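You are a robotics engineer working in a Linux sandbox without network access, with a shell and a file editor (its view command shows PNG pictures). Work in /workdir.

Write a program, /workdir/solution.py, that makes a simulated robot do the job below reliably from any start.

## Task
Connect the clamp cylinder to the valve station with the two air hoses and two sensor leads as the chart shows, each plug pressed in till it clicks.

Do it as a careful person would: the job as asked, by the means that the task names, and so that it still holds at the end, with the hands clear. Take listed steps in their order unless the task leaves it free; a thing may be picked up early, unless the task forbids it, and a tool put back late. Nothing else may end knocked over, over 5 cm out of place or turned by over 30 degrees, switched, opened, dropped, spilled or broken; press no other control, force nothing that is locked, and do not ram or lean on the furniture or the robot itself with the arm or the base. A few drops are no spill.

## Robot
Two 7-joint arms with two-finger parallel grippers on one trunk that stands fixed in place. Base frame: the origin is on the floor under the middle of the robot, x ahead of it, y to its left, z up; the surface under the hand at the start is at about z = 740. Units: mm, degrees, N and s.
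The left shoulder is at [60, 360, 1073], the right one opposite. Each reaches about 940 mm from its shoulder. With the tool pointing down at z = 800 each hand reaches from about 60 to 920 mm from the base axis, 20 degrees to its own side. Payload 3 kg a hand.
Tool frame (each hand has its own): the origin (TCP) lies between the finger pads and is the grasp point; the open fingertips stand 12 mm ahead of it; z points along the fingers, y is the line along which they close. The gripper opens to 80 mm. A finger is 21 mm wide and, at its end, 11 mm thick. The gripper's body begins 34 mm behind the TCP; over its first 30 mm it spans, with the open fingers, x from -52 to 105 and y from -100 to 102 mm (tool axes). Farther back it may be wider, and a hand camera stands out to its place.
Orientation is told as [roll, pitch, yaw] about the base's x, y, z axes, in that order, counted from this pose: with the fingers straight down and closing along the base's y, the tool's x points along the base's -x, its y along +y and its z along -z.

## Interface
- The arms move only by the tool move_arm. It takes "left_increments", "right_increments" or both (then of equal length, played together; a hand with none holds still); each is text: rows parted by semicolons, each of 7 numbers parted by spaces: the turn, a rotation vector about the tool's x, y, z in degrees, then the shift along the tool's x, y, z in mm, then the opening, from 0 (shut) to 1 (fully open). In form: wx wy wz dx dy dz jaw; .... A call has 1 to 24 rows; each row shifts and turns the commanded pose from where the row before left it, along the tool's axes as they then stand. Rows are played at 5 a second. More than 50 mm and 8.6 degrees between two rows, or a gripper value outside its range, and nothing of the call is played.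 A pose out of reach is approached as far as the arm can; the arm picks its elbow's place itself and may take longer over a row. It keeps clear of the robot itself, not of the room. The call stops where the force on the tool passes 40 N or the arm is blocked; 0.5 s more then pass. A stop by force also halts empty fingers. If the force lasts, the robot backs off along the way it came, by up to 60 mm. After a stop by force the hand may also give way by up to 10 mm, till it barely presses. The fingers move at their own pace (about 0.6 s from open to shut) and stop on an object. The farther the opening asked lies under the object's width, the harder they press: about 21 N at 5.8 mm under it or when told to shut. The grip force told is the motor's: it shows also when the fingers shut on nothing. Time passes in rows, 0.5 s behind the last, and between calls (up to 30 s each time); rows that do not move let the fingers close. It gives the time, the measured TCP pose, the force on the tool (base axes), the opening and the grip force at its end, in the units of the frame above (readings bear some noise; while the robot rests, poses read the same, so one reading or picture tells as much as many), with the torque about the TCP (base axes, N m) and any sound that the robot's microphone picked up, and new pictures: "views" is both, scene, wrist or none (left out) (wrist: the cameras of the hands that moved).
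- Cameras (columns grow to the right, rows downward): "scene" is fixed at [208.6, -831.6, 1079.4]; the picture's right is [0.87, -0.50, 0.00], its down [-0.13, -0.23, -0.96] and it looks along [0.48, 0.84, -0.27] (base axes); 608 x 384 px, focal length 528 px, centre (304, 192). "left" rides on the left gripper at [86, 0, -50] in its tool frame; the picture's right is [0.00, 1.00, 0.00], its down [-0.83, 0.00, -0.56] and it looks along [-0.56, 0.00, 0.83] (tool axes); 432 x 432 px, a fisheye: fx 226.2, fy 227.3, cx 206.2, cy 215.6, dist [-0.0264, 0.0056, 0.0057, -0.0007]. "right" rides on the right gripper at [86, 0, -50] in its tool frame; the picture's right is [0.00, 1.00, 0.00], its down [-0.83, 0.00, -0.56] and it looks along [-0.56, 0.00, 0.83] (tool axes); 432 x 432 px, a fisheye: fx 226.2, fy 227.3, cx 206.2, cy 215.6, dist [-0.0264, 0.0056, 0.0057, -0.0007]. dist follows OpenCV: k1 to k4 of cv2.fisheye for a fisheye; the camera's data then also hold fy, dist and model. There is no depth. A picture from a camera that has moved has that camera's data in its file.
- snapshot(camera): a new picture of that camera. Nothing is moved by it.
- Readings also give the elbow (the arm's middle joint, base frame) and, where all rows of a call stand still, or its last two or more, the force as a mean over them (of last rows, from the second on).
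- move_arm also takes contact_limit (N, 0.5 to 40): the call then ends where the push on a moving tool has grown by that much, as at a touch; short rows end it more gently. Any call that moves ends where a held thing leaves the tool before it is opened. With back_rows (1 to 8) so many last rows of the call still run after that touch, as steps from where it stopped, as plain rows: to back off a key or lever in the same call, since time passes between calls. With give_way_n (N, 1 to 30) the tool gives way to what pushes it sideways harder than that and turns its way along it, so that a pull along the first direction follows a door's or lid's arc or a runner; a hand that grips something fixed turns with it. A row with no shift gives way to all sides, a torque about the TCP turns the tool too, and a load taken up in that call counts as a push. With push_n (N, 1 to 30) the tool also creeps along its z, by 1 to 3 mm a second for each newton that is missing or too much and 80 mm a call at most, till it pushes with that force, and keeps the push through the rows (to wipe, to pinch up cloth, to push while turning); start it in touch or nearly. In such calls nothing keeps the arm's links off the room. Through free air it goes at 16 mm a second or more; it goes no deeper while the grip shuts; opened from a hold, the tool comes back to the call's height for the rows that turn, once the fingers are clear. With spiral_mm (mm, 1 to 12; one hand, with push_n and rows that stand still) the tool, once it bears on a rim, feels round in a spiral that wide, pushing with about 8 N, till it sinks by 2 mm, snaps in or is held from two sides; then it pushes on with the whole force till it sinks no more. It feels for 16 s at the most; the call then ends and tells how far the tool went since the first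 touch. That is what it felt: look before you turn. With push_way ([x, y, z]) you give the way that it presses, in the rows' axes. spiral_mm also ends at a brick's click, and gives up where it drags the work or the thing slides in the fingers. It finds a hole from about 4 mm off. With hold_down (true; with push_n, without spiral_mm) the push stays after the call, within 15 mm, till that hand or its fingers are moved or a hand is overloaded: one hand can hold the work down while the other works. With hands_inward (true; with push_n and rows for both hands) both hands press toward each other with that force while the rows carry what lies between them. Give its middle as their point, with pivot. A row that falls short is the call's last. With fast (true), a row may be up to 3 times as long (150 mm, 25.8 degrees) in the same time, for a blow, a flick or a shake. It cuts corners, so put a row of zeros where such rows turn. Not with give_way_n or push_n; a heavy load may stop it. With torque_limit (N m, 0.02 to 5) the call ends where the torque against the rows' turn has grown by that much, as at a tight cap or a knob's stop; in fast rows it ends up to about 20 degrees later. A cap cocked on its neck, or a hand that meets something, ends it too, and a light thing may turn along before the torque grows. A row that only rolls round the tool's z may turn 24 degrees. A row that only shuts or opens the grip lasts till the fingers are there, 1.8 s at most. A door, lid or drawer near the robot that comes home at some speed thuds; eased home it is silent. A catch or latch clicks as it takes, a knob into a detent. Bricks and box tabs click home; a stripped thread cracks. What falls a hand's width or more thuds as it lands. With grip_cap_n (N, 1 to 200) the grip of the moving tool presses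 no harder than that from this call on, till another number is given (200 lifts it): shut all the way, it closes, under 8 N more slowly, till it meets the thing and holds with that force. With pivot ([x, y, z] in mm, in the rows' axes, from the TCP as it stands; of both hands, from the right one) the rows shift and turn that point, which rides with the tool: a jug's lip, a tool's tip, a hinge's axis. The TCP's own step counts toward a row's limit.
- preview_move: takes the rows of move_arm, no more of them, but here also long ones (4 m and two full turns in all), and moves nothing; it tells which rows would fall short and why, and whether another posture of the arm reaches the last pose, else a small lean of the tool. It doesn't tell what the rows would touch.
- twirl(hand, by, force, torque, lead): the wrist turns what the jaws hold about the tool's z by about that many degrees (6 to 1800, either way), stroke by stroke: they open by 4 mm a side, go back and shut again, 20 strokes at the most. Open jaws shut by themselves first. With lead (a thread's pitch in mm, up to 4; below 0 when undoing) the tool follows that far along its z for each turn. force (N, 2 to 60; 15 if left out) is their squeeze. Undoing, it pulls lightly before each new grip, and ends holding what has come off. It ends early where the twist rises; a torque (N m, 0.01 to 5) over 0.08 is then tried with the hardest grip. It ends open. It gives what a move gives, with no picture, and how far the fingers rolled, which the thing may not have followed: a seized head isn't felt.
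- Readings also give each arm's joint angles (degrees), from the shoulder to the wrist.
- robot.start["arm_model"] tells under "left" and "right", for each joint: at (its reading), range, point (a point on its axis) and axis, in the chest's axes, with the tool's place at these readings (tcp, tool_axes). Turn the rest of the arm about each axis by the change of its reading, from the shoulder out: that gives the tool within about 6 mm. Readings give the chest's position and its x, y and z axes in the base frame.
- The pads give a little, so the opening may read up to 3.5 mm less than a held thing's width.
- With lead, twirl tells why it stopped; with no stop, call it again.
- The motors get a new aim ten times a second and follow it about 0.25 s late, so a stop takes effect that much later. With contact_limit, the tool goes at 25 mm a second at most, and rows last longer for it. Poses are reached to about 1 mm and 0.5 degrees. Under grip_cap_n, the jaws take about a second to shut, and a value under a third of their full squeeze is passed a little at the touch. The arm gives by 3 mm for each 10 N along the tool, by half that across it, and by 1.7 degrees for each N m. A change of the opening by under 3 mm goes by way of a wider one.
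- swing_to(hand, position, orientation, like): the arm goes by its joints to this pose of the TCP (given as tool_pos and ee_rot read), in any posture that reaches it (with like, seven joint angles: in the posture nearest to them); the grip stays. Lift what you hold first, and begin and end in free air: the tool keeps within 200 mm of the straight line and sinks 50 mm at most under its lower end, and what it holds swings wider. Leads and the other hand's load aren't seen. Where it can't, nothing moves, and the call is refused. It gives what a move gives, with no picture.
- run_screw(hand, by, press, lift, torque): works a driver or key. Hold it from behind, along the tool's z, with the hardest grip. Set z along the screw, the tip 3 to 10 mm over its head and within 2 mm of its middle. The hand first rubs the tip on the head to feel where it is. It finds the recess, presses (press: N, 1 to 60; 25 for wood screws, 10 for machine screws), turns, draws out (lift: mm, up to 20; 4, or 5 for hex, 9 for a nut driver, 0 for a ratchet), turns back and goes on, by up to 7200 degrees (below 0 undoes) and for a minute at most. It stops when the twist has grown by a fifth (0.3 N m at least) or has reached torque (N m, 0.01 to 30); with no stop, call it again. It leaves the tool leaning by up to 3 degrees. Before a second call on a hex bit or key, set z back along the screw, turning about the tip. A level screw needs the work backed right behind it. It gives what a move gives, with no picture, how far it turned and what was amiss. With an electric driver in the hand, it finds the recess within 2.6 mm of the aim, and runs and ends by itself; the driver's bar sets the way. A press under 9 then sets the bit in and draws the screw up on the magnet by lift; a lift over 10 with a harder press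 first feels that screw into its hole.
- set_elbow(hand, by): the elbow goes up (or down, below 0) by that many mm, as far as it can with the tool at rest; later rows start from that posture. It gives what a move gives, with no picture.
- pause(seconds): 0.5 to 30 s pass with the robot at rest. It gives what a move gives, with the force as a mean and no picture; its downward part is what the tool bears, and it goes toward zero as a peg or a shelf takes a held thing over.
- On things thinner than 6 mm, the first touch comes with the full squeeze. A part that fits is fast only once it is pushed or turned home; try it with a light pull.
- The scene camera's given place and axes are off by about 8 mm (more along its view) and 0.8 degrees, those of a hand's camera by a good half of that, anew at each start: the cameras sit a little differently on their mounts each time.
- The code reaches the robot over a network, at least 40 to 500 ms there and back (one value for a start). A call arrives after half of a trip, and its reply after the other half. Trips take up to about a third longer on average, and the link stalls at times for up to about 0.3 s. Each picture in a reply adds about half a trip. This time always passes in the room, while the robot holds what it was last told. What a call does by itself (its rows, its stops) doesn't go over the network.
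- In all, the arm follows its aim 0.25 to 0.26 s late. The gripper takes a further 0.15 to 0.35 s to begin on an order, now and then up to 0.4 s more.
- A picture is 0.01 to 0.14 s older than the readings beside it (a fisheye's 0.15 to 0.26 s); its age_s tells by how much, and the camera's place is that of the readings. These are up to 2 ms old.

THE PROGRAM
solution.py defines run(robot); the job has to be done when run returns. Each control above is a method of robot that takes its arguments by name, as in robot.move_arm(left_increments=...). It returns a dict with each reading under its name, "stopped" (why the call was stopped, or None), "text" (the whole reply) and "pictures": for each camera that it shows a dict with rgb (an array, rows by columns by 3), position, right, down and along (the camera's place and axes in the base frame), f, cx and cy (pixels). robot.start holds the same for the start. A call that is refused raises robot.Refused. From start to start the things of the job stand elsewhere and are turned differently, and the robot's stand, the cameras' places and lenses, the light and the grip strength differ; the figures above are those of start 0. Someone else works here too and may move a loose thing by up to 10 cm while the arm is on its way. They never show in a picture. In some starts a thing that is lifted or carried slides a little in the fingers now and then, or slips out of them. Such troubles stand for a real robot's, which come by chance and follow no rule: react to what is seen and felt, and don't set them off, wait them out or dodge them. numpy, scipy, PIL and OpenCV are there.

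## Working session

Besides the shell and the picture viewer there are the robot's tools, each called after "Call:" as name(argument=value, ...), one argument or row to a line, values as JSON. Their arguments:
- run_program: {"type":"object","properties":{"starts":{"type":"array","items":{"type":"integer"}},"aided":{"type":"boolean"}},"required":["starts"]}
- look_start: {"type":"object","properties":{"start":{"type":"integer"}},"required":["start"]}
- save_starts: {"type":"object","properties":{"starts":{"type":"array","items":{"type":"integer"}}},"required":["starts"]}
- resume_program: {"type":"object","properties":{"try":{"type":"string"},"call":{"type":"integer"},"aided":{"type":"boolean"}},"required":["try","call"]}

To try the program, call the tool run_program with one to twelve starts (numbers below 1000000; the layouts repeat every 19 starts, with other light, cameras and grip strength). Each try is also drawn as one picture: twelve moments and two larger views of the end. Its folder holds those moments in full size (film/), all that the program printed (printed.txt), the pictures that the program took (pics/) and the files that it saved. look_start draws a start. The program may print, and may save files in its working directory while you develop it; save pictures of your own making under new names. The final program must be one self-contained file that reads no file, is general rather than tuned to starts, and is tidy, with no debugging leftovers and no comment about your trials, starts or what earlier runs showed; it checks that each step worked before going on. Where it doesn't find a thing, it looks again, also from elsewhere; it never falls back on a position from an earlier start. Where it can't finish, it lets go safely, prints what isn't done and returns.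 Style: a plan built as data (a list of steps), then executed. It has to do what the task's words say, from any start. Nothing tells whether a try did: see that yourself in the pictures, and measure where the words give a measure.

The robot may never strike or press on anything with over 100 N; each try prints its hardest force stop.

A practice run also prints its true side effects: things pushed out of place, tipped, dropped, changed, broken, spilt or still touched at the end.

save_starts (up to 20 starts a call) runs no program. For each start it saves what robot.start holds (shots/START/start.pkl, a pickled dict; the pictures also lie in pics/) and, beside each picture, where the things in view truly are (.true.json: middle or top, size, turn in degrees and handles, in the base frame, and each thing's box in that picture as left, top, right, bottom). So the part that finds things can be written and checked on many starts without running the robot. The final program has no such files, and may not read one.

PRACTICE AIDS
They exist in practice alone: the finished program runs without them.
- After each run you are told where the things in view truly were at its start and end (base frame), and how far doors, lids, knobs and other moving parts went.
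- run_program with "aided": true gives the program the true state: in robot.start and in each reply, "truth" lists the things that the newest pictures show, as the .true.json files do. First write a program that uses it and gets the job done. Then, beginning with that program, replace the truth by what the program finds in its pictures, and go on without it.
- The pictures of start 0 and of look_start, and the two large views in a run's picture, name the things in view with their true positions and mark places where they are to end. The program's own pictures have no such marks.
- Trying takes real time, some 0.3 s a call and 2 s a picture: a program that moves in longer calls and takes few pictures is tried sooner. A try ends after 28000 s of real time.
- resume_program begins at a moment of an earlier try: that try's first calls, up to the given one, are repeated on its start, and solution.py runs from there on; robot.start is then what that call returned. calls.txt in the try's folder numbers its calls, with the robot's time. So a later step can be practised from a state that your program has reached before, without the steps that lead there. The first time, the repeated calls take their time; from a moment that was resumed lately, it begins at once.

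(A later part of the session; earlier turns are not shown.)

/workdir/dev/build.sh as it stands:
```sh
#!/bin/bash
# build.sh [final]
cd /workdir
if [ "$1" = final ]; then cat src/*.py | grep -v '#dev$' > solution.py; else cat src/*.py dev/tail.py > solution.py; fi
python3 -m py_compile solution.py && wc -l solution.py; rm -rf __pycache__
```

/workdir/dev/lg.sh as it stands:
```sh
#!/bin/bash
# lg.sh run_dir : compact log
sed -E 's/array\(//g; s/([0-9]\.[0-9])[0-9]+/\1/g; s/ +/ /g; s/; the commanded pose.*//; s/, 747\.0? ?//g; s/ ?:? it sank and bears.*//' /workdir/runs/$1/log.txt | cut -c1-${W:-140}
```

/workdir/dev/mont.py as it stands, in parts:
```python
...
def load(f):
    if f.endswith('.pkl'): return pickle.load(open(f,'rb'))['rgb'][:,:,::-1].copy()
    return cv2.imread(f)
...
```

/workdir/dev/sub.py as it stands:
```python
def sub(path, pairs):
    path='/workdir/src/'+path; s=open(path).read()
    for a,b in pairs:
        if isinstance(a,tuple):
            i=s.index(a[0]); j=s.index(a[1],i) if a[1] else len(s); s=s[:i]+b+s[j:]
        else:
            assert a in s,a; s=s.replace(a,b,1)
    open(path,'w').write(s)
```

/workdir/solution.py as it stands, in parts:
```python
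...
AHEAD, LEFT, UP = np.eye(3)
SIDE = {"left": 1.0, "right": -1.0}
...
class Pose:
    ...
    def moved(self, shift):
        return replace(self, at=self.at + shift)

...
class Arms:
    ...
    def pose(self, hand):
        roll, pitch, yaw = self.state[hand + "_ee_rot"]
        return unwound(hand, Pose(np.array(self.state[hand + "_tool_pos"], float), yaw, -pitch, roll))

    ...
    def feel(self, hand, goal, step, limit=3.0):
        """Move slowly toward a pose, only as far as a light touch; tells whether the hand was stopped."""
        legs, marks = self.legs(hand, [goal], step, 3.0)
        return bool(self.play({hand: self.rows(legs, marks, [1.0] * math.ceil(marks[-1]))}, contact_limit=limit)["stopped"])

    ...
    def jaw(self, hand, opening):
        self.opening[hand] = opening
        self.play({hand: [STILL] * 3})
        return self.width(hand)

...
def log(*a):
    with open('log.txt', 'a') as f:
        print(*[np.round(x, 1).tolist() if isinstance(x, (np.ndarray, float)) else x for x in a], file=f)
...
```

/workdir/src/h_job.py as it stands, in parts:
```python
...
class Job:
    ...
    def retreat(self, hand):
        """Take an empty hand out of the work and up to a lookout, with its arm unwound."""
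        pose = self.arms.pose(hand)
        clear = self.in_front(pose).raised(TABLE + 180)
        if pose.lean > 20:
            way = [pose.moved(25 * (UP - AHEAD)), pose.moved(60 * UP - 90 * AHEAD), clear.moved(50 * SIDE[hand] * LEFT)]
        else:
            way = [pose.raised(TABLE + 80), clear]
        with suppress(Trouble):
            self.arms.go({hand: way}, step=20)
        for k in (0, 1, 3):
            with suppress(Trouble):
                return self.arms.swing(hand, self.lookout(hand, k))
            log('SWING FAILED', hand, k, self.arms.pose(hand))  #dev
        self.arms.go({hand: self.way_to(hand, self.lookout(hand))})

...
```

```bash
cd /workdir; grep -h -E "SHORT|SWING FAILED|HEARD|LAY DOWN|TROUBLE" runs/014_start*/log.txt | cut -c1-260; echo; grep -h stands runs/014_start*/log.txt | awk '{print $3}' | sort -n | head -12 | tr '\n' ' '; echo; grep -h '^push' runs/014_start*/log.txt | awk '{print $2}' | sort | uniq -c; grep -h -c '^contact' runs/014_start*/log.txt | tr '\n' ' '; echo; grep -h -c '^shift' runs/014_start*/log.txt | tr '\n' ' '
```

```text
TROUBLE 80.0 a move was stopped: stopped in row 9 (right hand): the held thing left the tool; the commanded pose is now the measured one
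SHORT right Pose(at=array([ 678.5, -255.6,  825.5]), yaw=-0.5, lean=45.9, roll=0.5) Pose(at=array([ 584.48147174, -305.1       ,  920.        ]), yaw=-0.30000000000001137, lean=46.7, roll=0.2) [36.0, 42.1, -26.1, 130.1, -1.9, -32.9, 25.2]
SHORT left Pose(at=array([700.2,  26.7, 815.1]), yaw=0.09999999999999432, lean=45.5, roll=-0.6) Pose(at=array([699.3       ,  25.4       , 829.75528106]), yaw=0.19999999999998863, lean=46.4, roll=-0.8) [66.2, 58.8, -33.2, 102.0, 53.4, -9.4, -0.1]
TROUBLE 383.3 the left hand fell short of its goal
LAY DOWN FAILED stopped in row 17 (right hand): the held thing left the tool; the commanded pose is now the measured one
TROUBLE 467.8 the plug has slipped from the left hand
SHORT right Pose(at=array([ 637. , -205.2,  828.2]), yaw=1.3000000000000114, lean=45.5, roll=-0.1) Pose(at=array([ 534.67361152, -255.3       ,  920.        ]), yaw=1.3000000000000114, lean=45.4, roll=-0.2) [52.6, 42.4, -35.8, 135.8, -1.6, -33.2, 33.8]
HEARD thud 425.4
TROUBLE 425.4 a move was stopped: stopped in row 7 (left hand): the held thing left the tool; the commanded pose is now the measured one
TROUBLE 108.9 the plug has slipped from the left hand
SHORT right Pose(at=array([ 649.7, -254.5,  853.1]), yaw=0.30000000000001137, lean=45.6, roll=0.1) Pose(at=array([ 584.89760808, -305.2       ,  920.        ]), yaw=0.4000000000000057, lean=45.8, roll=0.1) [35.8, 34.4, -23.6, 137.2, 2.8, -32.9, 17.8]
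HEARD thud 531.1
TROUBLE 531.1 a move was stopped: stopped in row 18 (right hand): the held thing left the tool; the commanded pose is now the measured one
SHORT right Pose(at=array([ 648.3, -205.2,  851.3]), yaw=-1.1999999999999886, lean=47.8, roll=1.4) Pose(at=array([ 584.89760808, -255.4       ,  920.        ]), yaw=-1.1999999999999886, lean=47.8, roll=1.3) [52.0, 40.0, -34.8, 135.4, 2.8, -32.9, 30.2]
SHORT left Pose(at=array([588.9, 175. , 856. ]), yaw=0.30000000000001137, lean=47.8, roll=0.5) Pose(at=array([534.59019419, 224.4       , 920.        ]), yaw=0.30000000000001137, lean=47.7, roll=0.5) [76.1, 44.1, -52.5, 144.4, -2.8, -32.9, 48.1]
SHORT right Pose(at=array([ 645.7, -204.8,  823.1]), yaw=-0.5, lean=46.2, roll=0.3) Pose(at=array([ 534.59019419, -255.1       ,  920.        ]), yaw=-0.5, lean=46.2, roll=0.2) [50.8, 43.6, -33.2, 133.8, 2.9, -33.1, 31.1]
TROUBLE 439.7 the plug has slipped from the left hand
HEARD thud 500.2
TROUBLE 500.2 a move was stopped: stopped in row 16 (left hand): the held thing left the tool; the commanded pose is now the measured one
SHORT right Pose(at=array([ 613.4, -205.5,  845.3]), yaw=0.19999999999998863, lean=45.5, roll=-0.1) Pose(at=array([ 534.50418602, -255.1       ,  920.        ]), yaw=0.30000000000001137, lean=45.5, roll=-0.2) [60.1, 40.0, -41.9, 141.1, -2.4, -33.2, 37.3]
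SHORT right Pose(at=array([ 660.7, -254.7,  846.5]), yaw=-0.30000000000001137, lean=46.4, roll=-0.2) Pose(at=array([ 584.43804359, -304.7       ,  920.        ]), yaw=-0.19999999999998863, lean=46.4, roll=-0.3) [41.1, 38.6, -30.4, 134.8, -1.7, -33.2, 26.1]
SHORT left Pose(at=array([637.3,  24.8, 910.2]), yaw=0.5999999999999943, lean=45.9, roll=-0.7) Pose(at=array([634.57399484,  24.9       , 920.        ]), yaw=0.5999999999999943, lean=46.9, roll=-0.6) [84.1, 43.9, -49.3, 122.9, 27.3, -7.1, 25.6]

73.7 75.4 75.4 75.4 75.8 76.4 76.6 77.0 77.3 77.3 77.9 78.0 
     97 14
      9 20
      1 28
9 8 8 8 8 8 8 8 8 8 8 8 
7 1 1 3 3 4 3 4 3 4 3 2 
```

```bash
cd /workdir; grep -h '^spy.*front' runs/014_start*/log.txt | awk '{print $0}' | sed -E 's/.*tilt ([0-9.]+).*/\1/' | sort -n | tail -15 | tr '\n' ' '; echo; grep -h '^contact' runs/014_start*/log.txt | cut -c1-60 | sort -t, -k3 -n | tail -12; cat dev/x1.py; W=150 dev/lg.sh 014_start32 | grep -v -E '^(spy|stands|ready|lies|close)' | sed -n 1,200p | grep -n -A14 -B14 SHORT
```

```text
2 2 3 3 3 4 4 4 5 5 5 6 23 75 90 
contact right [1.0, -0.6, 9.9]
contact left [0.3, -0.3, 10.0]
contact left [0.6, 0.3, 10.0]
contact left [1.2, 0.6, 10.1]
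contact right [-1.0, -0.2, 10.1]
contact left [-0.1, -0.9, 10.2]
contact left [-0.1, 0.5, 10.2]
contact right [0.7, -0.5, 10.2]
contact right [0.8, -0.5, 10.3]
contact right [0.0, -0.7, 10.5]
contact right [0.0, -0.5, 11.3]
contact left [-1.2, -0.0, 12.5]


def tz(job, hand):
    T = job.arms.robot.snapshot(camera=hand).get('truth') or []
    T = T['things'] if isinstance(T, dict) else T
    T = sorted((t for t in T if 'plug' in t['name']), key=lambda t: distance(t['centre'], job.arms.pose(hand).at))
    return (T[0]['centre'][2], T[0]['tilt']) if T else None
_k = [0]
def press(self, hand, seat, spiral, clicks):
    A = self.arms; _k[0] += 1
    log('contact', hand, self.grips[hand].colour, A.pose(hand).at - seat.at, A.clicks - clicks, 'grip', A.state[hand + '_grip_force'])
    def pull(n):
        p = A.pose(hand); st = A.feel(hand, p.moved(9 * UP), 0.5, n); A.call('pause', seconds=0.5)
        log('   pull', n, st, A.pose(hand).at - p.at, A.state[hand + '_force'], A.state.get('heard'), tz(self, hand)); return st
    way = (A.pose(hand).axes.T @ -UP).tolist()
    for f in (9, 12, 15, 18, 21, 25, 30):
        r = A.play({hand: [STILL] * 12}, push_way=way, push_n=f, **({'spiral_mm': 4} if f == 9 else {}))
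        log('  push', f, A.pose(hand).at - seat.at, r.get(hand + '_mean force', r[hand + '_force']), r.get('heard'), tz(self, hand))
        if A.clicks > clicks: break
        if f in (12, 18) and _k[0] % 2:
            for n in (4, 8, 12):
                if not pull(n): break
            A.feel(hand, seat.moved(-6 * UP), 1.0)
    for n in (4, 8, 12, 16): pull(n)
    A.feel(hand, seat.moved(-6 * UP), 1.0, 2.0)
    return True
Job.press = press
23-grasp right -0.1 13.1
24-contact left [0.3, -0.2, 9.1]
25-push 14 [-0.1, 0.0, -1.8] 1 [1.6, -1.3, -1.3] 13.0
26-contact right [0.6, 0.5, 7.8]
27-push 14 [-0.1, 0.4, -1.4] 1 [0.8, -0.9, 0.9] 13.0 )
28-===== connect line 2 0 213.9
29-plugs blue [([ 492., -303.]), -90, 1.0), ([506., 318.]), 88, 0.9)]
30-grasp left 0.0 13.2
31-grasp right 0.0 13.1
32-contact left [1.0, -0.3, 9.2]
33-push 14 [0.6, -0.1, -2.1] 1 [-0.2, -0.8, 0.3] 13.1
34-contact right [-0.2, 0.2, 9.5]
35-push 14 [-0.6, 0.4, 2.1] 0 [0.0, -0.1, -0.4] 12.5 )
36-push 20 [-1.0, 0.4, -1.6] 1 [-5.4, -1.7, 20.0] 12.5 
37:SHORT right Pose(at=[ 678.5, -255.6, 825.5]), yaw=-0.5, lean=45.9, roll=0.5) Pose(at=[ 584.4, -305.1 , 920. ]), yaw=-0.3, lean=46.7, roll=0.2) [36.0, 
38-===== connect line 3 0 310.6
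39-plugs black [([ 430., -198.]), -100, 0.9), ([542., 201.]), 56, 0.7)]
40-grasp left -0.1 12.9
41-grasp right -0.3 13.1
42-contact left [-0.1, 0.2, 9.0]
43-push 14 [-4.7, 1.6, 2.0] 0 [-0.1, -0.3, 1.6] 12.9
44-push 20 [-5.4, 0.7, -1.7] 0 [-1.7, 0.3, 15.9] 12.3 
45-push 28 [-5.8, 0.4, -4.3] 0 [-9.0, 3.7, 26.9] 12.6 
46:SHORT left Pose(at=[700.2, 26.7, 815.1]), yaw=0.0, lean=45.5, roll=-0.6) Pose(at=[699.3 , 25.4 , 829.7]), yaw=0.1, lean=46.4, roll=-0.8) [66.2, 58.8, 
47-TROUBLE 383.3 the left hand fell short of its goal
48-LAY DOWN FAILED stopped in row 17 (right hand): the held thing left the tool
49-===== connect line 3 1 413.7
50-plugs black [([ 540., -207.]), -82, 0.9), ([538., 203.]), 66, 0.7)]
51-grasp left 0.2 12.9
52-grasp right -0.1 13.0
53-TROUBLE 467.8 the plug has slipped from the left hand
54-===== connect line 3 2 491.7
55-plugs black [([ 503., -244.]), -152, 0.8), ([657., 74.]), 116, 0.7)]
56-shift right False 0 0 0 [502.9, -243.6] -152 -> [412.9, -363.6] -138
57-grasp right 0.1 12.8
58-plugs black [([ 413., -364.]), -139, 0.9), ([694., -58.]), 70, 0.5)]
59-shift right False 0 0 0 [412.5, -364.3] -139 -> [412.5, -464.3] -125
60-grasp right 0.0 13.0
```

```bash
cd /workdir/dev; cp -r ../src ../tmp/src_v2; python3 - <<'E'
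from sub import sub
sub('h_job.py',[("""            way = [pose.moved(25 * (UP - AHEAD)), pose.moved(60 * UP - 90 * AHEAD), clear.moved(50 * SIDE[hand] * LEFT)]
""","""            way = [pose.moved(25 * (UP - AHEAD)), replace(pose.moved(60 * UP - 90 * AHEAD), lean=25.0),
                   replace(clear.moved(50 * SIDE[hand] * LEFT), lean=10.0)]
""")])
E
cat > x2.py <<'E'


_spy = spy
_cnt = {'left': 0, 'right': 0}
def spy(job, hand, tag):
    _spy(job, hand, tag)
    if tag != 'front': return
    _cnt[hand] += 1
    seed = int(abs(job.arms.robot.start['left_tool_pos'][0]) * 10 + abs(job.arms.robot.start['right_tool_pos'][1]) * 10 + job.arms.robot.start['pictures']['scene']['position'][0] * 10)
    rng = np.random.default_rng(seed)
    who = 'right' if rng.random() < 0.65 else 'left'; k = int(rng.integers(1, 5)); dx = float(rng.choice([0, 10, 20]))
    if hand == who and _cnt[hand] == k:
        job.arms.feel(hand, job.arms.pose(hand).moved(dx * AHEAD + 0.1 * UP), 4.0, 8.0)
        log('FORCED DROP', who, k, dx)
        job.arms.jaw(hand, 20.0); job.arms.jaw(hand, 0.0)
E
cd ..; dev/build.sh; cat dev/x2.py >> solution.py; python3 -m py_compile solution.py; python3 - <<'E'
import pickle,glob
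s=pickle.load(open(sorted(glob.glob('shots/*/start.pkl'))[0],'rb')); print(s.keys(), s['pictures']['scene']['position'])
E
```

```text
1371 solution.py
dict_keys(['stopped', 'text', 'time_s', 'left_tool_pos', 'left_ee_rot', 'left_force', 'left_moment', 'left_width', 'left_grip_force', 'left_joint angles', 'left_elbow', 'right_tool_pos', 'right_ee_rot', 'right_force', 'right_moment', 'right_width', 'right_grip_force', 'right_joint angles', 'right_elbow', 'chest position', 'chest axes', 'pictures', 'arm_model']) [ 208.6 -831.6 1079.4]
```

Call:
run_program(
  starts=[44,45,46,47,48,49,50,51,52,53,54,55],
  aided=true,
)

```text
start 44: the program ran to its end; ended at 673 s after 365 calls; force stops 0; side effects: none; picture: runs/015_start44/film.png
truly, at the start (base frame, mm): air hose middle [617.0, -99.0, 747.0]; hose plug middle [537.0, 151.0, 747.0], turned 16.0 degrees; hose plug middle [699.0, -348.0, 747.0], turned -159.0 degrees; air hose middle [648.0, -127.0, 743.0]; hose plug middle [640.0, 185.0, 747.0], turned -2.0 degrees; hose plug middle [653.0, -439.0, 747.0], turned -3.0 degrees; sensor lead middle [560.0, -11.0, 744.0]; sensor plug middle [598.0, 247.0, 747.0], turned -7.0 degrees; sensor plug middle [513.0, -267.0, 747.0], turned 178.0 degrees; sensor lead middle [528.0, -156.0, 743.0]; sensor plug middle [517.0, 53.0, 747.0], turned 179.0 degrees; sensor plug middle [565.0, -363.0, 747.0], turned 9.0 degrees
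truly, at the end (base frame, mm): air hose middle [770.0, -63.0, 923.0]; hose plug middle [765.0, 75.0, 801.0], turned 88.0 degrees; hose plug middle [765.0, -205.0, 801.0], turned -99.0 degrees; air hose middle [765.0, -164.0, 936.0]; hose plug middle [765.0, 25.0, 801.0], turned 1.0 degrees; hose plug middle [764.0, -355.0, 801.0], turned -179.0 degrees; sensor lead middle [770.0, -164.0, 922.0]; sensor plug middle [765.0, -25.0, 803.0], turned 22.0 degrees; sensor plug middle [765.0, -305.0, 803.0], turned 156.0 degrees; sensor lead middle [768.0, -163.0, 909.0]; sensor plug middle [765.0, -75.0, 803.0], turned -23.0 degrees; sensor plug middle [766.0, -254.0, 804.0], turned -157.0 degrees
connect line 1: the plug has slipped from the right hand
connect line 1: the right hand fell short of its goal
All eight plugs have clicked in.

start 45: the program ran to its end; ended at 813 s after 410 calls; force stops 0; side effects: none; picture: runs/015_start45/film.png
truly, at the start (base frame, mm): air hose middle [679.0, 41.0, 744.0]; hose plug middle [626.0, 296.0, 747.0], turned 6.0 degrees; hose plug middle [770.0, -203.0, 753.0], turned -156.0 degrees; air hose middle [704.0, 38.0, 746.0]; hose plug middle [673.0, 347.0, 747.0], turned 6.0 degrees; hose plug middle [693.0, -272.0, 747.0], turned 172.0 degrees; sensor lead middle [567.0, 76.0, 743.0]; sensor plug middle [588.0, 336.0, 747.0], turned -16.0 degrees; sensor plug middle [546.0, -183.0, 747.0], turned -16.0 degrees; sensor lead middle [625.0, 38.0, 743.0]; sensor plug middle [617.0, 248.0, 747.0], turned 0.0 degrees; sensor plug middle [634.0, -172.0, 747.0], turned 0.0 degrees
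truly, at the end (base frame, mm): air hose middle [823.0, 85.0, 923.0]; hose plug middle [815.0, 225.0, 802.0], turned 2.0 degrees; hose plug middle [815.0, -55.0, 801.0], turned 179.0 degrees; air hose middle [827.0, -16.0, 935.0]; hose plug middle [815.0, 175.0, 801.0], turned -23.0 degrees; hose plug middle [815.0, -205.0, 801.0], turned -160.0 degrees; sensor lead middle [822.0, -12.0, 922.0]; sensor plug middle [816.0, 125.0, 803.0], turned 0.0 degrees; sensor plug middle [815.0, -155.0, 803.0], turned -180.0 degrees; sensor lead middle [820.0, -14.0, 907.0]; sensor plug middle [815.0, 75.0, 803.0], turned 22.0 degrees; sensor plug middle [815.0, -105.0, 803.0], turned 157.0 degrees
connect line 1: a move was stopped: stopped in row 9 (right hand): the held thing left the tool
connect line 1: the plug has slipped from the left hand
connect line 4: a move was stopped: stopped in row 9 (left hand): the held thing left the tool
All eight plugs have clicked in.

start 46: the program ran to its end; ended at 3477 s after 1626 calls; force stops 3, the hardest at 40 N; side effects: none; picture: runs/015_start46/film.png
truly, at the start (base frame, mm): air hose middle [585.0, 75.0, 745.0]; hose plug middle [585.0, 336.0, 747.0], turned 179.0 degrees; hose plug middle [578.0, -186.0, 747.0], turned -9.0 degrees; air hose middle [577.0, 94.0, 743.0]; hose plug middle [648.0, 397.0, 747.0], turned -18.0 degrees; hose plug middle [520.0, -212.0, 747.0], turned -180.0 degrees; sensor lead middle [507.0, 135.0, 743.0]; sensor plug middle [515.0, 396.0, 747.0], turned -13.0 degrees; sensor plug middle [498.0, -125.0, 747.0], turned -13.0 degrees; sensor lead middle [438.0, 0.0, 743.0]; sensor plug middle [480.0, 207.0, 747.0], turned -14.0 degrees; sensor plug middle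 [395.0, -206.0, 747.0], turned -14.0 degrees
truly, at the end (base frame, mm): air hose middle [524.0, -56.0, 747.0]; hose plug middle [380.0, 30.0, 747.0], turned -89.0 degrees; hose plug middle [398.0, -148.0, 748.0], turned 125.0 degrees; air hose middle [678.0, -15.0, 935.0]; hose plug middle [665.0, 175.0, 801.0], turned 1.0 degrees; hose plug middle [665.0, -205.0, 801.0], turned -179.0 degrees; sensor lead middle [652.0, -14.0, 791.0]; sensor plug middle [665.0, 125.0, 803.0], turned -26.0 degrees; sensor plug middle [665.0, -155.0, 803.0], turned -146.0 degrees; sensor lead middle [713.0, -24.0, 820.0]; sensor plug middle [665.0, 75.0, 803.0], turned 11.0 degrees; sensor plug middle [664.0, -105.0, 803.0], turned -156.0 degrees
connect line 1: the left hand did not get hold
connect line 1: the left hand fell short of its goal
connect line 1: the left hand fell short of its goal
connect line 1: the left hand fell short of its goal
connect line 1: the left hand fell short of its goal
connect line 1: the left hand fell short of its goal
connect line 3: the plug has slipped from the right hand
connect line 3: there is no way to shift the black plug
connect line 3: the right hand fell short of its goal
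connect line 3: the right hand fell short of its goal
connect line 3: the right hand fell short of its goal
connect line 3: the right hand fell short of its goal
connect line 1: the left hand fell short of its goal
connect line 1: the left hand fell short of its goal
connect line 1: the left hand fell short of its goal
connect line 1: the left hand fell short of its goal
connect line 1: the left hand fell short of its goal
connect line 1: the left hand fell short of its goal
connect line 3: the right hand fell short of its goal
connect line 3: the black plug is no longer where it was
connect line 3: there is no way to shift the black plug
Not done: red plug into A, red plug into P1

start 47: the program ran to its end; ended at 858 s after 429 calls; force stops 0; side effects: none; picture: runs/015_start47/film.png
truly, at the start (base frame, mm): air hose middle [689.0, -163.0, 743.0]; hose plug middle [705.0, 99.0, 747.0], turned -18.0 degrees; hose plug middle [674.0, -424.0, 747.0], turned -21.0 degrees; air hose middle [665.0, -79.0, 743.0]; hose plug middle [707.0, 230.0, 747.0], turned -16.0 degrees; hose plug middle [623.0, -388.0, 747.0], turned -18.0 degrees; sensor lead middle [539.0, -164.0, 743.0]; sensor plug middle [572.0, 94.0, 747.0], turned -19.0 degrees; sensor plug middle [506.0, -423.0, 747.0], turned -18.0 degrees; sensor lead middle [507.0, -112.0, 743.0]; sensor plug middle [507.0, 98.0, 747.0], turned -3.0 degrees; sensor plug middle [507.0, -323.0, 747.0], turned -2.0 degrees; connection chart middle [973.0, -81.0, 873.0], turned -84.0 degrees
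truly, at the end (base frame, mm): air hose middle [773.0, -116.0, 923.0]; hose plug middle [765.0, 25.0, 801.0], turned -5.0 degrees; hose plug middle [765.0, -255.0, 801.0], turned -177.0 degrees; air hose middle [777.0, -217.0, 934.0]; hose plug middle [765.0, -25.0, 801.0], turned 0.0 degrees; hose plug middle [765.0, -405.0, 801.0], turned 138.0 degrees; sensor lead middle [773.0, -210.0, 924.0]; sensor plug middle [766.0, -75.0, 803.0], turned -22.0 degrees; sensor plug middle [764.0, -355.0, 803.0], turned -159.0 degrees; sensor lead middle [770.0, -210.0, 906.0]; sensor plug middle [766.0, -125.0, 803.0], turned 93.0 degrees; sensor plug middle [765.0, -305.0, 803.0], turned 114.0 degrees
connect line 1: the plug has slipped from the right hand
connect line 1: the blue plug is no longer where it was
connect line 4: a move was stopped: stopped in row 12 (right hand): the held thing left the tool
connect line 4: a move was stopped: stopped in row 9 (right hand): the held thing left the tool
All eight plugs have clicked in.

start 48: the program ran to its end; ended at 719 s after 354 calls; force stops 0; side effects: none; picture: runs/015_start48/film.png
truly, at the start (base frame, mm): air hose middle [568.0, 17.0, 743.0]; hose plug middle [500.0, 268.0, 747.0], turned 3.0 degrees; hose plug middle [638.0, -235.0, 747.0], turned -49.0 degrees; air hose middle [545.0, 26.0, 745.0]; hose plug middle [607.0, 327.0, 747.0], turned -176.0 degrees; hose plug middle [499.0, -277.0, 747.0], turned -171.0 degrees; sensor lead middle [495.0, 77.0, 743.0]; sensor plug middle [437.0, 330.0, 747.0], turned 2.0 degrees; sensor plug middle [554.0, -177.0, 747.0], turned -13.0 degrees; sensor lead middle [422.0, 77.0, 743.0]; sensor plug middle [395.0, 286.0, 747.0],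 turned 5.0 degrees; sensor plug middle [449.0, -132.0, 747.0], turned 5.0 degrees
truly, at the end (base frame, mm): air hose middle [722.0, 32.0, 923.0]; hose plug middle [715.0, 175.0, 802.0], turned 4.0 degrees; hose plug middle [715.0, -105.0, 801.0], turned 62.0 degrees; air hose middle [729.0, -66.0, 935.0]; hose plug middle [715.0, 125.0, 801.0], turned 2.0 degrees; hose plug middle [715.0, -255.0, 802.0], turned 177.0 degrees; sensor lead middle [720.0, -62.0, 923.0]; sensor plug middle [715.0, 75.0, 803.0], turned -23.0 degrees; sensor plug middle [715.0, -205.0, 803.0], turned -155.0 degrees; sensor lead middle [719.0, -65.0, 908.0]; sensor plug middle [715.0, 25.0, 803.0], turned 2.0 degrees; sensor plug middle [715.0, -155.0, 803.0], turned -175.0 degrees
connect line 2: the right hand did not get hold
connect line 2: the red plug does not lie free
connect line 2: the plug has slipped from the right hand
All eight plugs have clicked in.

start 49: the program ran to its end; ended at 715 s after 344 calls; force stops 0; side effects: none; picture: runs/015_start49/film.png
truly, at the start (base frame, mm): air hose middle [698.0, -173.0, 744.0]; hose plug middle [684.0, 89.0, 747.0], turned -175.0 degrees; hose plug middle [710.0, -434.0, 747.0], turned 5.0 degrees; air hose middle [551.0, -75.0, 744.0]; hose plug middle [582.0, 235.0, 747.0], turned 0.0 degrees; hose plug middle [517.0, -385.0, 747.0], turned 180.0 degrees; sensor lead middle [551.0, -81.0, 744.0]; sensor plug middle [502.0, 175.0, 747.0], turned 13.0 degrees; sensor plug middle [601.0, -337.0, 747.0], turned 13.0 degrees; sensor lead middle [534.0, -31.0, 743.0]; sensor plug middle [569.0, 176.0, 747.0], turned -3.0 degrees; sensor plug middle [505.0, -236.0, 747.0], turned -171.0 degrees
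truly, at the end (base frame, mm): air hose middle [769.0, -74.0, 923.0]; hose plug middle [765.0, 75.0, 802.0], turned -46.0 degrees; hose plug middle [765.0, -205.0, 801.0], turned 130.0 degrees; air hose middle [769.0, -165.0, 935.0]; hose plug middle [765.0, 25.0, 802.0], turned -5.0 degrees; hose plug middle [765.0, -355.0, 801.0], turned -178.0 degrees; sensor lead middle [770.0, -161.0, 923.0]; sensor plug middle [765.0, -25.0, 803.0], turned 0.0 degrees; sensor plug middle [765.0, -305.0, 803.0], turned -178.0 degrees; sensor lead middle [767.0, -166.0, 908.0]; sensor plug middle [765.0, -75.0, 803.0], turned -1.0 degrees; sensor plug middle [764.0, -255.0, 803.0], turned -175.0 degrees
connect line 1: the plug has slipped from the right hand
All eight plugs have clicked in.

start 50: the program ran to its end; ended at 743 s after 394 calls; force stops 1, the hardest at 44 N; side effects: none; picture: runs/015_start50/film.png
truly, at the start (base frame, mm): air hose middle [686.0, -15.0, 743.0]; hose plug middle [696.0, 247.0, 747.0], turned -8.0 degrees; hose plug middle [671.0, -276.0, 747.0], turned -13.0 degrees; air hose middle [701.0, 106.0, 748.0]; hose plug middle [755.0, 413.0, 747.0], turned 175.0 degrees; hose plug middle [656.0, -202.0, 748.0], turned -7.0 degrees; sensor lead middle [516.0, 67.0, 743.0]; sensor plug middle [537.0, 327.0, 747.0], turned -16.0 degrees; sensor plug middle [495.0, -193.0, 747.0], turned -16.0 degrees; sensor lead middle [546.0, -18.0, 743.0]; sensor plug middle [556.0, 192.0, 747.0], turned -6.0 degrees; sensor plug middle [536.0, -229.0, 747.0], turned -5.0 degrees
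truly, at the end (base frame, mm): air hose middle [822.0, 97.0, 890.0]; hose plug middle [766.0, 225.0, 805.0], turned -26.0 degrees; hose plug middle [765.0, -55.0, 801.0], turned -139.0 degrees; air hose middle [785.0, -26.0, 930.0]; hose plug middle [765.0, 175.0, 801.0], turned -135.0 degrees; hose plug middle [765.0, -205.0, 801.0], turned -85.0 degrees; sensor lead middle [782.0, -16.0, 922.0]; sensor plug middle [765.0, 125.0, 803.0], turned 2.0 degrees; sensor plug middle [765.0, -155.0, 803.0], turned -180.0 degrees; sensor lead middle [763.0, -24.0, 907.0]; sensor plug middle [765.0, 75.0, 803.0], turned -1.0 degrees; sensor plug middle [765.0, -105.0, 803.0], turned 47.0 degrees
connect line 2: a move was stopped: stopped in row 13 (left hand): the force on the tool passed its limit at 44 N (the readings are from after the stop)
connect line 3: the plug has slipped from the right hand
All eight plugs have clicked in.

start 51: the program ran to its end; ended at 1731 s after 1024 calls; force stops 0; side effects: cl red line a on the floor; cl red line b on the floor; picture: runs/015_start51/film.png
truly, at the start (base frame, mm): air hose middle [634.0, 66.0, 745.0]; hose plug middle [647.0, 328.0, 747.0], turned -37.0 degrees; hose plug middle [611.0, -195.0, 747.0], turned -4.0 degrees; air hose middle [505.0, 8.0, 744.0]; hose plug middle [506.0, 319.0, 747.0], turned -15.0 degrees; hose plug middle [492.0, -304.0, 747.0], turned -110.0 degrees; sensor lead middle [640.0, -131.0, 743.0]; sensor plug middle [611.0, 127.0, 747.0], turned -2.0 degrees; sensor plug middle [660.0, -391.0, 747.0], turned -10.0 degrees; sensor lead middle [472.0, 7.0, 743.0]; sensor plug middle [543.0, 202.0, 747.0], turned 148.0 degrees; sensor plug middle [429.0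, -198.0, 747.0], turned -13.0 degrees; connection chart middle [894.0, 32.0, 873.0], turned -81.0 degrees
truly, at the end (base frame, mm): air hose middle [253.0, -260.0, 47.0]; air hose middle [722.0, -65.0, 937.0]; hose plug middle [716.0, 125.0, 801.0], turned -130.0 degrees; hose plug middle [716.0, -255.0, 801.0], turned -44.0 degrees; sensor lead middle [682.0, -55.0, 791.0]; sensor plug middle [715.0, 75.0, 803.0], turned 24.0 degrees; sensor plug middle [715.0, -205.0, 803.0], turned 158.0 degrees; sensor lead middle [691.0, -61.0, 796.0]; sensor plug middle [714.0, 24.0, 803.0], turned -20.0 degrees; sensor plug middle [715.0, -155.0, 803.0], turned -178.0 degrees
connect line 1: the plug has slipped from the left hand
connect line 1: the red plug is no longer where it was
connect line 1: the red plugs cannot be laid ready
connect line 1: a red plug is not to be seen
connect line 1: a red plug is not to be seen
connect line 1: a red plug is not to be seen
connect line 1: a red plug is not to be seen
connect line 1: a red plug is not to be seen
connect line 1: a red plug is not to be seen
connect line 1: a red plug is not to be seen
connect line 1: the red plug is no longer where it was
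connect line 1: a red plug is not to be seen
Not done: red plug into A, red plug into P1

start 52: the program ran to its end; ended at 1210 s after 624 calls; force stops 0; side effects: none; picture: runs/015_start52/film.png
truly, at the start (base frame, mm): air hose middle [581.0, 11.0, 743.0]; hose plug middle [582.0, 273.0, 747.0], turned -15.0 degrees; hose plug middle [580.0, -251.0, 747.0], turned -18.0 degrees; air hose middle [503.0, -18.0, 744.0]; hose plug middle [529.0, 293.0, 747.0], turned -23.0 degrees; hose plug middle [479.0, -328.0, 747.0], turned 3.0 degrees; sensor lead middle [477.0, 11.0, 743.0]; sensor plug middle [459.0, 271.0, 747.0], turned -9.0 degrees; sensor plug middle [506.0, -247.0, 747.0], turned -3.0 degrees; sensor lead middle [421.0, -92.0, 743.0]; sensor plug middle [404.0, 117.0, 747.0], turned 2.0 degrees; sensor plug middle [439.0, -302.0, 747.0], turned 2.0 degrees
truly, at the end (base frame, mm): air hose middle [676.0, -15.0, 922.0]; hose plug middle [665.0, 125.0, 801.0], turned 6.0 degrees; hose plug middle [665.0, -155.0, 801.0], turned -178.0 degrees; air hose middle [670.0, -116.0, 935.0]; hose plug middle [665.0, 75.0, 801.0], turned 1.0 degrees; hose plug middle [665.0, -305.0, 801.0], turned -179.0 degrees; sensor lead middle [674.0, -111.0, 921.0]; sensor plug middle [665.0, 25.0, 803.0], turned 3.0 degrees; sensor plug middle [665.0, -255.0, 803.0], turned -179.0 degrees; sensor lead middle [672.0, -125.0, 907.0]; sensor plug middle [666.0, -25.0, 803.0], turned -23.0 degrees; sensor plug middle [665.0, -205.0, 803.0], turned 162.0 degrees
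connect line 3: the plug has slipped from the right hand
connect line 3: the right hand did not get hold
connect line 3: the right hand did not get hold
connect line 3: the right hand did not get hold
connect line 3: the right hand did not get hold
connect line 3: the right hand did not get hold
connect line 3: the left hand fell short of its goal
All eight plugs have clicked in.

start 53: the program ran to its end; ended at 583 s after 322 calls; force stops 0; side effects: none; picture: runs/015_start53/film.png
truly, at the start (base frame, mm): air hose middle [598.0, 24.0, 746.0]; hose plug middle [542.0, 278.0, 747.0], turned 6.0 degrees; hose plug middle [671.0, -227.0, 747.0], turned -166.0 degrees; air hose middle [615.0, -63.0, 743.0]; hose plug middle [613.0, 249.0, 747.0], turned -12.0 degrees; hose plug middle [616.0, -375.0, 747.0], turned -13.0 degrees; sensor lead middle [587.0, -119.0, 743.0]; sensor plug middle [577.0, 141.0, 747.0], turned 1.0 degrees; sensor plug middle [573.0, -378.0, 747.0], turned 176.0 degrees; sensor lead middle [503.0, 0.0, 743.0]; sensor plug middle [490.0, 210.0, 747.0], turned 1.0 degrees; sensor plug middle [515.0, -210.0, 747.0], turned 1.0 degrees; connection chart middle [955.0, 0.0, 873.0], turned -85.0 degrees
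truly, at the end (base frame, mm): air hose middle [773.0, -17.0, 922.0]; hose plug middle [765.0, 125.0, 801.0], turned 21.0 degrees; hose plug middle [765.0, -155.0, 801.0], turned 89.0 degrees; air hose middle [771.0, -115.0, 935.0]; hose plug middle [765.0, 75.0, 801.0], turned 0.0 degrees; hose plug middle [765.0, -305.0, 801.0], turned -178.0 degrees; sensor lead middle [771.0, -114.0, 921.0]; sensor plug middle [764.0, 25.0, 803.0], turned 45.0 degrees; sensor plug middle [765.0, -255.0, 803.0], turned 135.0 degrees; sensor lead middle [770.0, -115.0, 908.0]; sensor plug middle [765.0, -25.0, 803.0], turned 0.0 degrees; sensor plug middle [765.0, -205.0, 803.0], turned 176.0 degrees
connect line 1: the plug has slipped from the right hand
All eight plugs have clicked in.

start 54: the program ran to its end; ended at 880 s after 463 calls; force stops 0; side effects: none; picture: runs/015_start54/film.png
truly, at the start (base frame, mm): air hose middle [538.0, 84.0, 745.0]; hose plug middle [556.0, 345.0, 747.0], turned -3.0 degrees; hose plug middle [485.0, -171.0, 748.0], turned 166.0 degrees; air hose middle [631.0, -69.0, 743.0]; hose plug middle [625.0, 243.0, 747.0], turned -7.0 degrees; hose plug middle [636.0, -381.0, 747.0], turned -9.0 degrees; sensor lead middle [511.0, -8.0, 743.0]; sensor plug middle [477.0, 250.0, 747.0], turned -14.0 degrees; sensor plug middle [554.0, -263.0, 747.0], turned -1.0 degrees; sensor lead middle [446.0, -3.0, 743.0]; sensor plug middle [433.0, 208.0, 747.0], turned 1.0 degrees; sensor plug middle [458.0, -213.0, 747.0], turned 1.0 degrees
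truly, at the end (base frame, mm): air hose middle [723.0, 35.0, 923.0]; hose plug middle [715.0, 175.0, 801.0], turned 22.0 degrees; hose plug middle [715.0, -105.0, 803.0], turned 156.0 degrees; air hose middle [722.0, -66.0, 936.0]; hose plug middle [715.0, 124.0, 802.0], turned 4.0 degrees; hose plug middle [715.0, -255.0, 802.0], turned 180.0 degrees; sensor lead middle [719.0, -65.0, 923.0]; sensor plug middle [715.0, 75.0, 803.0], turned 1.0 degrees; sensor plug middle [714.0, -205.0, 803.0], turned -179.0 degrees; sensor lead middle [718.0, -75.0, 907.0]; sensor plug middle [715.0, 25.0, 803.0], turned -45.0 degrees; sensor plug middle [715.0, -155.0, 803.0], turned 136.0 degrees
connect line 1: the red plug does not lie free
connect line 1: a move was stopped: stopped in row 8 (right hand): the held thing left the tool
connect line 3: a move was stopped: stopped in row 2 (right hand): the held thing left the tool
connect line 3: the plug has slipped from the right hand
connect line 3: the black plug does not lie free
All eight plugs have clicked in.

start 55: the program ran to its end; ended at 1024 s after 537 calls; force stops 0; side effects: none; picture: runs/015_start55/film.png
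truly, at the start (base frame, mm): air hose middle [645.0, 64.0, 745.0]; hose plug middle [570.0, 312.0, 747.0], turned -62.0 degrees; hose plug middle [673.0, -195.0, 747.0], turned -170.0 degrees; air hose middle [657.0, -72.0, 745.0]; hose plug middle [708.0, 228.0, 747.0], turned 155.0 degrees; hose plug middle [688.0, -379.0, 747.0], turned 9.0 degrees; sensor lead middle [603.0, 47.0, 743.0]; sensor plug middle [610.0, 305.0, 747.0], turned -154.0 degrees; sensor plug middle [595.0, -213.0, 747.0], turned -18.0 degrees; sensor lead middle [518.0, 68.0, 743.0]; sensor plug middle [486.0, 276.0, 747.0], turned 6.0 degrees; sensor plug middle [550.0, -140.0, 747.0], turned 6.0 degrees; connection chart middle [938.0, -96.0, 873.0], turned -97.0 degrees
truly, at the end (base frame, mm): air hose middle [767.0, 35.0, 923.0]; hose plug middle [765.0, 175.0, 801.0], turned 171.0 degrees; hose plug middle [765.0, -105.0, 802.0], turned 23.0 degrees; air hose middle [773.0, -65.0, 934.0]; hose plug middle [765.0, 125.0, 801.0], turned 21.0 degrees; hose plug middle [765.0, -255.0, 801.0], turned 159.0 degrees; sensor lead middle [766.0, -63.0, 921.0]; sensor plug middle [765.0, 75.0, 803.0], turned 96.0 degrees; sensor plug middle [765.0, -205.0, 803.0], turned 90.0 degrees; sensor lead middle [767.0, -64.0, 908.0]; sensor plug middle [765.0, 25.0, 803.0], turned -40.0 degrees; sensor plug middle [765.0, -155.0, 803.0], turned -134.0 degrees; connection chart middle [938.0, -96.0, 873.0], turned -97.0 degrees
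connect line 1: a move was stopped: stopped in row 9 (left hand): the held thing left the tool
connect line 2: a move was stopped: stopped in row 9 (left hand): the held thing left the tool
connect line 2: the plug has slipped from the left hand
connect line 2: a move was stopped: stopped in row 13 (left hand): the held thing left the tool
All eight plugs have clicked in.
```

```bash
cd /workdir; W=230 dev/lg.sh 015_start46 | grep -v -E '^(stands|ready)' | sed -n 1,60p
```

```text
===== find the valve station and the cylinder 0 0.0
===== measure the valve station's sockets 0 3.2
left [664.7, 149.2, 789.3] 0.5 [0.3, -3.7, 2.4]
===== measure the cylinder's sockets 0 26.5
right [665.5, -129.6, 789.2] 0.2 [0.0, 3.0, 2.0]
===== read the chart 0 51.8
===== see which lines lie on top 0 58.5
crossing red blue [583.0, 118.8] 7.8 0.0
crossing blue red [583.0, 118.8] 0.0 7.8
===== connect line 1 0 63.5
plugs red [([583., 336.]), 90, 0.9), ([ 577., -183.]), -100, 0.9)]
lies left 0.0 True
lies right 0.0 False
shift right True 0 -5 5 [577.0, -182.5] -100 -> [467.0, -172.5] -112
close right ([ 578.6 , -182.5]), -98, 0.9)
grasp right 0.0 13.1
plugs red [([586., 331.]), 90, 0.9), ([ 466., -173.]), -110, 0.9)]
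lies left 0.0 True
lies right 0.0 True
close left ([587.3 , 329.9]), 88, 1.0)
grasp left 12.2 0.0
TROUBLE 121.8 the left hand did not get hold
===== connect line 1 1 134.3
plugs red [([586., 330.]), 90, 0.9), ([ 465., -173.]), -112, 0.9)]
lies left 0.0 True
lies right 0.0 True
shift left True 0 0 0 [586.4, 330.5] 90 -> [576.4, 370.5] 86
close left ([587.0 , 325.4]), 85, 0.8)
grasp left 0.3 13.0
plugs red [([576., 375.]), 84, 0.9), ([ 474., -135.]), -104, 0.9)]
lies left 0.0 True
lies right 124.9 True
shift right True 120 0 181 [474.0, -134.9] -104 -> [374.0, -104.9] -119
grasp right -0.2 5.0
plugs red [([586., 369.]), 70, 0.9), ([ 392., -114.]), -108, 0.9)]
lies left 0.0 True
lies right 66.7 True
shift right True 140 0 201 [392.4, -113.5] -108 -> [372.4, -73.5] -116
grasp right 0.1 5.1
plugs red [([594., 396.]), 66, 0.9), ([379., -77.]), -114, 0.9)]
lies left 0.0 True
lies right 0.0 True
close left ([595.3 , 394.8]), 69, 1.0)
grasp left -0.1 12.8
spy left picked true [-1.3, 0.2, 11.4] tilt 91 model [-2.3, -0.0, 10.5] w 12.8
close right ([377.8 , -80.6]), -116, 1.0)
grasp right 0.2 13.0
spy right picked true [-1.4, -0.2, 11.6] tilt 90 model [-2.5, -0.0, 10.4] w 13.0
SHORT left Pose(at=[591.5, 224.8, 869.3]), yaw=0.4, lean=44.9, roll=0.1) Pose(at=[630.0, 224.1 , 832.6]), yaw=np.float64(0.5), lean=45.0, roll=0.0) [60.9, 32.7, -43.1, 147.3, -0.3, -32.9, 31.5]
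TROUBLE 295.4 the left hand fell short of its goal
SHORT left Pose(at=[575. , 224.4, 876.9]), yaw=0.4, lean=45.0, roll=0.1) Pose(at=[534.7, 224.7 , 890. ]), yaw=0.4, lean=45.0, roll=0.1) [66.7, 31.7, -48.3, 150.5, -1.8, -33.3, 33.9]
LAY DOWN FAILED None
SHORT left Pose(at=[551.2, 223.8, 887.1]), yaw=0.8, lean=44.5, roll=0.2) Pose(at=[534.7, 224.6 , 890. ]), yaw=0.4, lean=45.0, roll=0.1) [75.4, 29.9, -55.3, 154.9, -2.3, -32.5, 36.0]
LAY DOWN FAILED None
SHORT left Pose(at=[534.9, 223.6, 891.8]), yaw=0.3, lean=44.6, roll=0.8) Pose(at=[586.1, 370.7, 826.1 ]), yaw=-111.0, lean=0.0, roll=0.0) [81.6, 29.6, -60.1, 157.9, -2.2, -32.6, 37.1]
LAY DOWN FAILED None
HEARD thud 311.0
===== connect line 1 2 336.4
plugs red [([542., -60.]), -152, 0.9), ([525., 268.]), 158, 0.8)]
lies left 98.4 False
```

```bash
cd /workdir; W=200 dev/lg.sh 015_start50 | grep -v -E '^(ready|lies|close)' | sed -n 8,200p
```

```text
===== connect line 1 0 55.2
plugs red [([694., 243.]), 90, 0.8), ([ 671., -277.]), -94, 0.7)]
shift left True 0 5 25 [694.3, 243.3] 90 -> [594.3, 243.3] 104
grasp left -0.6 13.2
plugs red [([594., 243.]), 104, 0.8), ([ 674., -264.]), -90, 0.7)]
shift right True 0 0 24 [674.3, -264.1] -90 -> [604.3, -274.1] -96
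grasp right -1.2 13.1
plugs red [([604., 229.]), 108, 0.9), ([ 607., -280.]), -102, 0.7)]
grasp left -0.1 12.9
spy left picked true [-2.0, 0.3, 10.9] tilt 90 model [-2.2, 0.0, 10.6] w 12.9
grasp right 0.6 12.9
spy right picked true [-2.6, -0.1, 11.0] tilt 90 model [-3.1, 0.0, 10.5] w 12.9
spy left front true [-0.7, -0.1, 11.3] tilt 2 model [-2.2, 0.0, 10.6] w 12.9
contact left [-1.3, -0.7, 10.2]
push 14 [0.5, -0.2, -1.7] 1 [0.4, 0.6, 2.0] 12.8
spy right front true [-2.1, -0.0, 11.1] tilt 1 model [-3.1, 0.0, 10.5] w 12.9
contact right [-0.8, -0.3, 9.2]
push 14 [-1.1, -0.5, -1.6] 1 [-0.6, -0.3, 0.2] 12.9 )
===== connect line 2 0 217.9
plugs blue [([723., 417.]), 130, 0.8), ([733., -38.]), -147, 0.7)]
shift left False 0 0 7 [723.3, 416.9] 130 -> [423.3, 676.9] 133
grasp left -0.3 12.9
plugs blue [([491., 605.]), 128, 0.5)]
plugs blue [([491., 604.]), 126, 0.5)]
plugs blue [([787., 252.]), -45, 0.6), ([498., 598.]), 130, 0.6)]
shift left True 60 0 135 [786.7, 252.0] -45 -> [596.7, -48.0] -91
grasp left 0.2 5.4
TROUBLE 294.2 a move was stopped: stopped in row 13 (left hand): the force on the tool passed its limit at 44 N (the readings are from after the stop)
===== connect line 2 1 316.0
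plugs blue [([563., -87.]), -66, 0.9), ([708., -22.]), -100, 0.9)]
shift left True 40 0 168 [708.0, -22.4] -100 -> [638.0, 247.6] 57
grasp left 0.2 5.1
HEARD thud 357.7
plugs blue [([743., 400.]), 30, 0.9), ([577., -87.]), -56, 0.9)]
grasp left -0.1 13.0
spy left picked true [-0.4, -0.1, 10.8] tilt 90 model [-2.4, 0.0, 10.2] w 13.0
grasp right 0.1 13.1
spy right picked true [-1.2, -0.1, 10.1] tilt 91 model [-2.6, 0.0, 10.1] w 13.1
spy left front true [-0.6, 0.5, 10.9] tilt 1 model [-2.4, 0.0, 10.2] w 12.9
contact left [0.7, -0.3, 10.1]
push 14 [-0.7, -0.1, -0.8] 1 [0.5, 1.0, 1.8] 12.9
spy right front true [-0.6, -0.3, 10.7] tilt 2 model [-2.6, 0.0, 10.1] w 13.0
contact right [1.5, -0.2, 7.9]
push 14 [1.1, -0.1, -1.3] 1 [-0.1, 0.4, 0.6] 13.0 )
===== connect line 3 0 459.1
plugs black [([552., 191.]), 88, 0.7), ([ 536., -228.]), -92, 0.6)]
grasp left -0.2 13.1
spy left picked true [-3.6, 0.3, 9.0] tilt 90 model [-3.1, 0.0, 9.5] w 13.1
grasp right -0.1 12.9
spy right picked true [-2.9, -0.4, 9.8] tilt 91 model [-3.3, 0.0, 9.5] w 12.9
spy left front true [-3.6, -0.0, 9.9] tilt 1 model [-3.1, 0.0, 9.5] w 13.1
contact left [0.7, -0.2, 7.7]
push 14 [0.9, -0.3, -1.3] 1 [-0.9, 0.7, 2.7] 13.1
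spy right front true [-2.6, 0.4, 9.5] tilt 1 model [-3.3, 0.0, 9.5] w 12.9
FORCED DROP right 3 0.0
TROUBLE 544.4 the plug has slipped from the right hand
===== connect line 3 1 566.6
plugs black [([ 529., -163.]), -134, 0.6)]
grasp right -0.2 12.8
spy right picked true [-2.1, 0.1, 10.5] tilt 90 model [-3.1, 0.0, 9.5] w 12.8
spy right front true [-2.3, -0.3, 10.0] tilt 1 model [-3.1, 0.0, 9.5] w 12.8
contact right [0.2, -0.3, 8.5]
push 14 [-1.6, 0.7, -0.8] 1 [1.6, 0.9, 0.2] 12.8 )
===== connect line 4 0 621.2
plugs yellow [([540., 326.]), 84, 0.9), ([ 497., -192.]), -94, 0.9)]
grasp left 0.1 13.2
spy left picked true [-3.1, -0.5, 10.1] tilt 90 model [-2.7, 0.0, 10.4] w 13.2
grasp right 0.0 13.1
spy right picked true [-2.2, 0.1, 10.0] tilt 89 model [-2.4, -0.0, 9.8] w 13.1
spy left front true [-2.8, -0.1, 9.7] tilt 1 model [-2.7, 0.0, 10.4] w 13.1
contact left [0.7, -0.3, 5.4]
push 14 [0.3, -0.7, -2.2] 1 [-1.0, -1.1, 0.8] 13.1
spy right front true [-2.5, 0.1, 10.2] tilt 0 model [-2.4, -0.0, 9.8] w 13.0
contact right [-0.3, -0.6, 8.0]
push 14 [-0.8, -0.5, -1.5] 1 [-0.1, 0.1, 0.8] 13.0 )
===== check the sockets 0 720.9
stands X1 94.8
stands A 86.7
stands B 88.1
stands X2 98.5
stands S2 92.7
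stands P1 78.5
stands P2 90.3
stands S1 99.2
===== connect line 1 0 730.7
===== connect line 2 0 730.7
===== connect line 3 0 730.7
===== connect line 4 0 730.7
===== check the sockets 0 730.7
stands X1 92.4
stands A 86.8
stands B 88.1
stands X2 98.4
stands S2 92.9
stands P1 77.9
stands P2 92.3
stands S1 99.8
===== take the hands away 0 741.1
```

```bash
cd /workdir; W=200 dev/lg.sh 015_start50 | sed -n 5,10p; ls runs/015_start50/ | tr '\n' ' '; echo; W=200 dev/lg.sh 015_start51 | grep -v -E '^(ready|lies|close|stands|spy)' | sed -n 6,62p
```

```text
right [765.6, -129.7, 790.2] -0.3 [-9.8, -0.4, 0.0]
===== read the chart 0 44.9
===== see which lines lie on top 0 50.8
===== connect line 1 0 55.2
plugs red [([694., 243.]), 90, 0.8), ([ 671., -277.]), -94, 0.7)]
lies left 2.2 False
calls.txt film film.png log.txt pics printed.txt solution.py top_01_sort.png top_02_red.png top_03_red.png top_04_red.png top_05_blue.png top_06_blue.png top_07_blue.png top_08_blue.png top_09_blue.png top_10_blue.png top_11_black.png top_12_black.png top_13_yellow.png 
===== read the chart 0 48.2
===== see which lines lie on top 0 54.3
crossing red yellow [629.1, -13.4] 8.9 0.0
crossing blue black [508.2, 152.9] 8.7 0.0
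crossing yellow red [629.1, -13.4] 0.0 8.9
crossing black blue [508.2, 152.9] 0.0 8.7
===== connect line 1 0 58.9
plugs red [([ 611., -193.]), -96, 0.9), ([646., 327.]), 86, 0.9)]
shift right True 0 -5 5 [611.3, -193.0] -96 -> [551.3, -183.0] -104
grasp right 0.2 12.9
plugs red [([647., 326.]), 87, 0.8), ([ 550., -183.]), -104, 0.8)]
grasp left -0.2 13.2
grasp right 0.0 13.0
FORCED DROP left 1 20.0
TROUBLE 156.2 the plug has slipped from the left hand
===== connect line 1 1 180.2
plugs red [([ 547., -190.]), -128, 0.9), ([754., 252.]), 108, 0.7)]
shift right False 0 0 0 [547.3, -189.7] -128 -> [247.3, -59.7] -168
grasp right 0.1 13.2
plugs red [([792., 101.]), -158, 0.7)]
plugs red []
plugs red [([386., -28.]), -164, 0.5), ([793., 58.]), -164, 0.7)]
shift right False 0 0 0 [385.6, -27.7] -164 -> [195.6, -47.7] -169
TROUBLE 239.9 the red plug is no longer where it was
===== connect line 1 2 251.6
plugs red []
plugs red [([386., -27.]), -165, 0.5), ([793., 59.]), -162, 0.7)]
shift right False 40 0 100 [385.6, -27.3] -165 -> [195.6, -47.3] -169
grasp right 0.1 5.1
plugs red [([518., 18.]), -6, 0.8)]
plugs red [([514., 15.]), 0, 0.9), ([386., 12.]), -170, 0.5)]
shift left True 60 0 122 [513.6, 14.7] 0 -> [563.6, 304.7] 79
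grasp left 4.2 5.1
plugs red [([571., 300.]), 40, 0.9)]
plugs red [([570., 301.]), 40, 0.9)]
plugs red [([569., 300.]), 40, 0.9)]
plugs red [([570., 301.]), 38, 0.9)]
plugs red [([571., 301.]), 38, 0.9)]
shift left True 40 0 101 [570.6, 300.7] 38 -> [620.6, 340.7] 40
grasp left 0.0 5.2
plugs red [([608., 349.]), 34, 0.8)]
plugs red [([608., 349.]), 36, 0.8)]
plugs red [([608., 348.]), 36, 0.9)]
plugs red [([608., 349.]), 36, 0.9)]
plugs red [([608., 349.]), 36, 0.8)]
shift left True 40 0 103 [371.3, 144.4] -151 -> [421.3, 64.4] -123
grasp left 0.0 5.1
plugs red [([571., 299.]), 44, 0.9)]
plugs red [([572., 299.]), 44, 0.9)]
plugs red [([571., 298.]), 48, 0.8)]
plugs red [([571., 299.]), 44, 0.9)]
plugs red [([571., 299.]), 44, 0.9)]
shift left True 0 0 86 [571.3, 299.0] 44 -> [611.3, 329.0] 44
grasp left 0.1 12.9
plugs red [([613., 332.]), 38, 0.9)]
plugs red [([614., 332.]), 43, 0.7)]
plugs red [([612., 331.]), 38, 0.9)]
```

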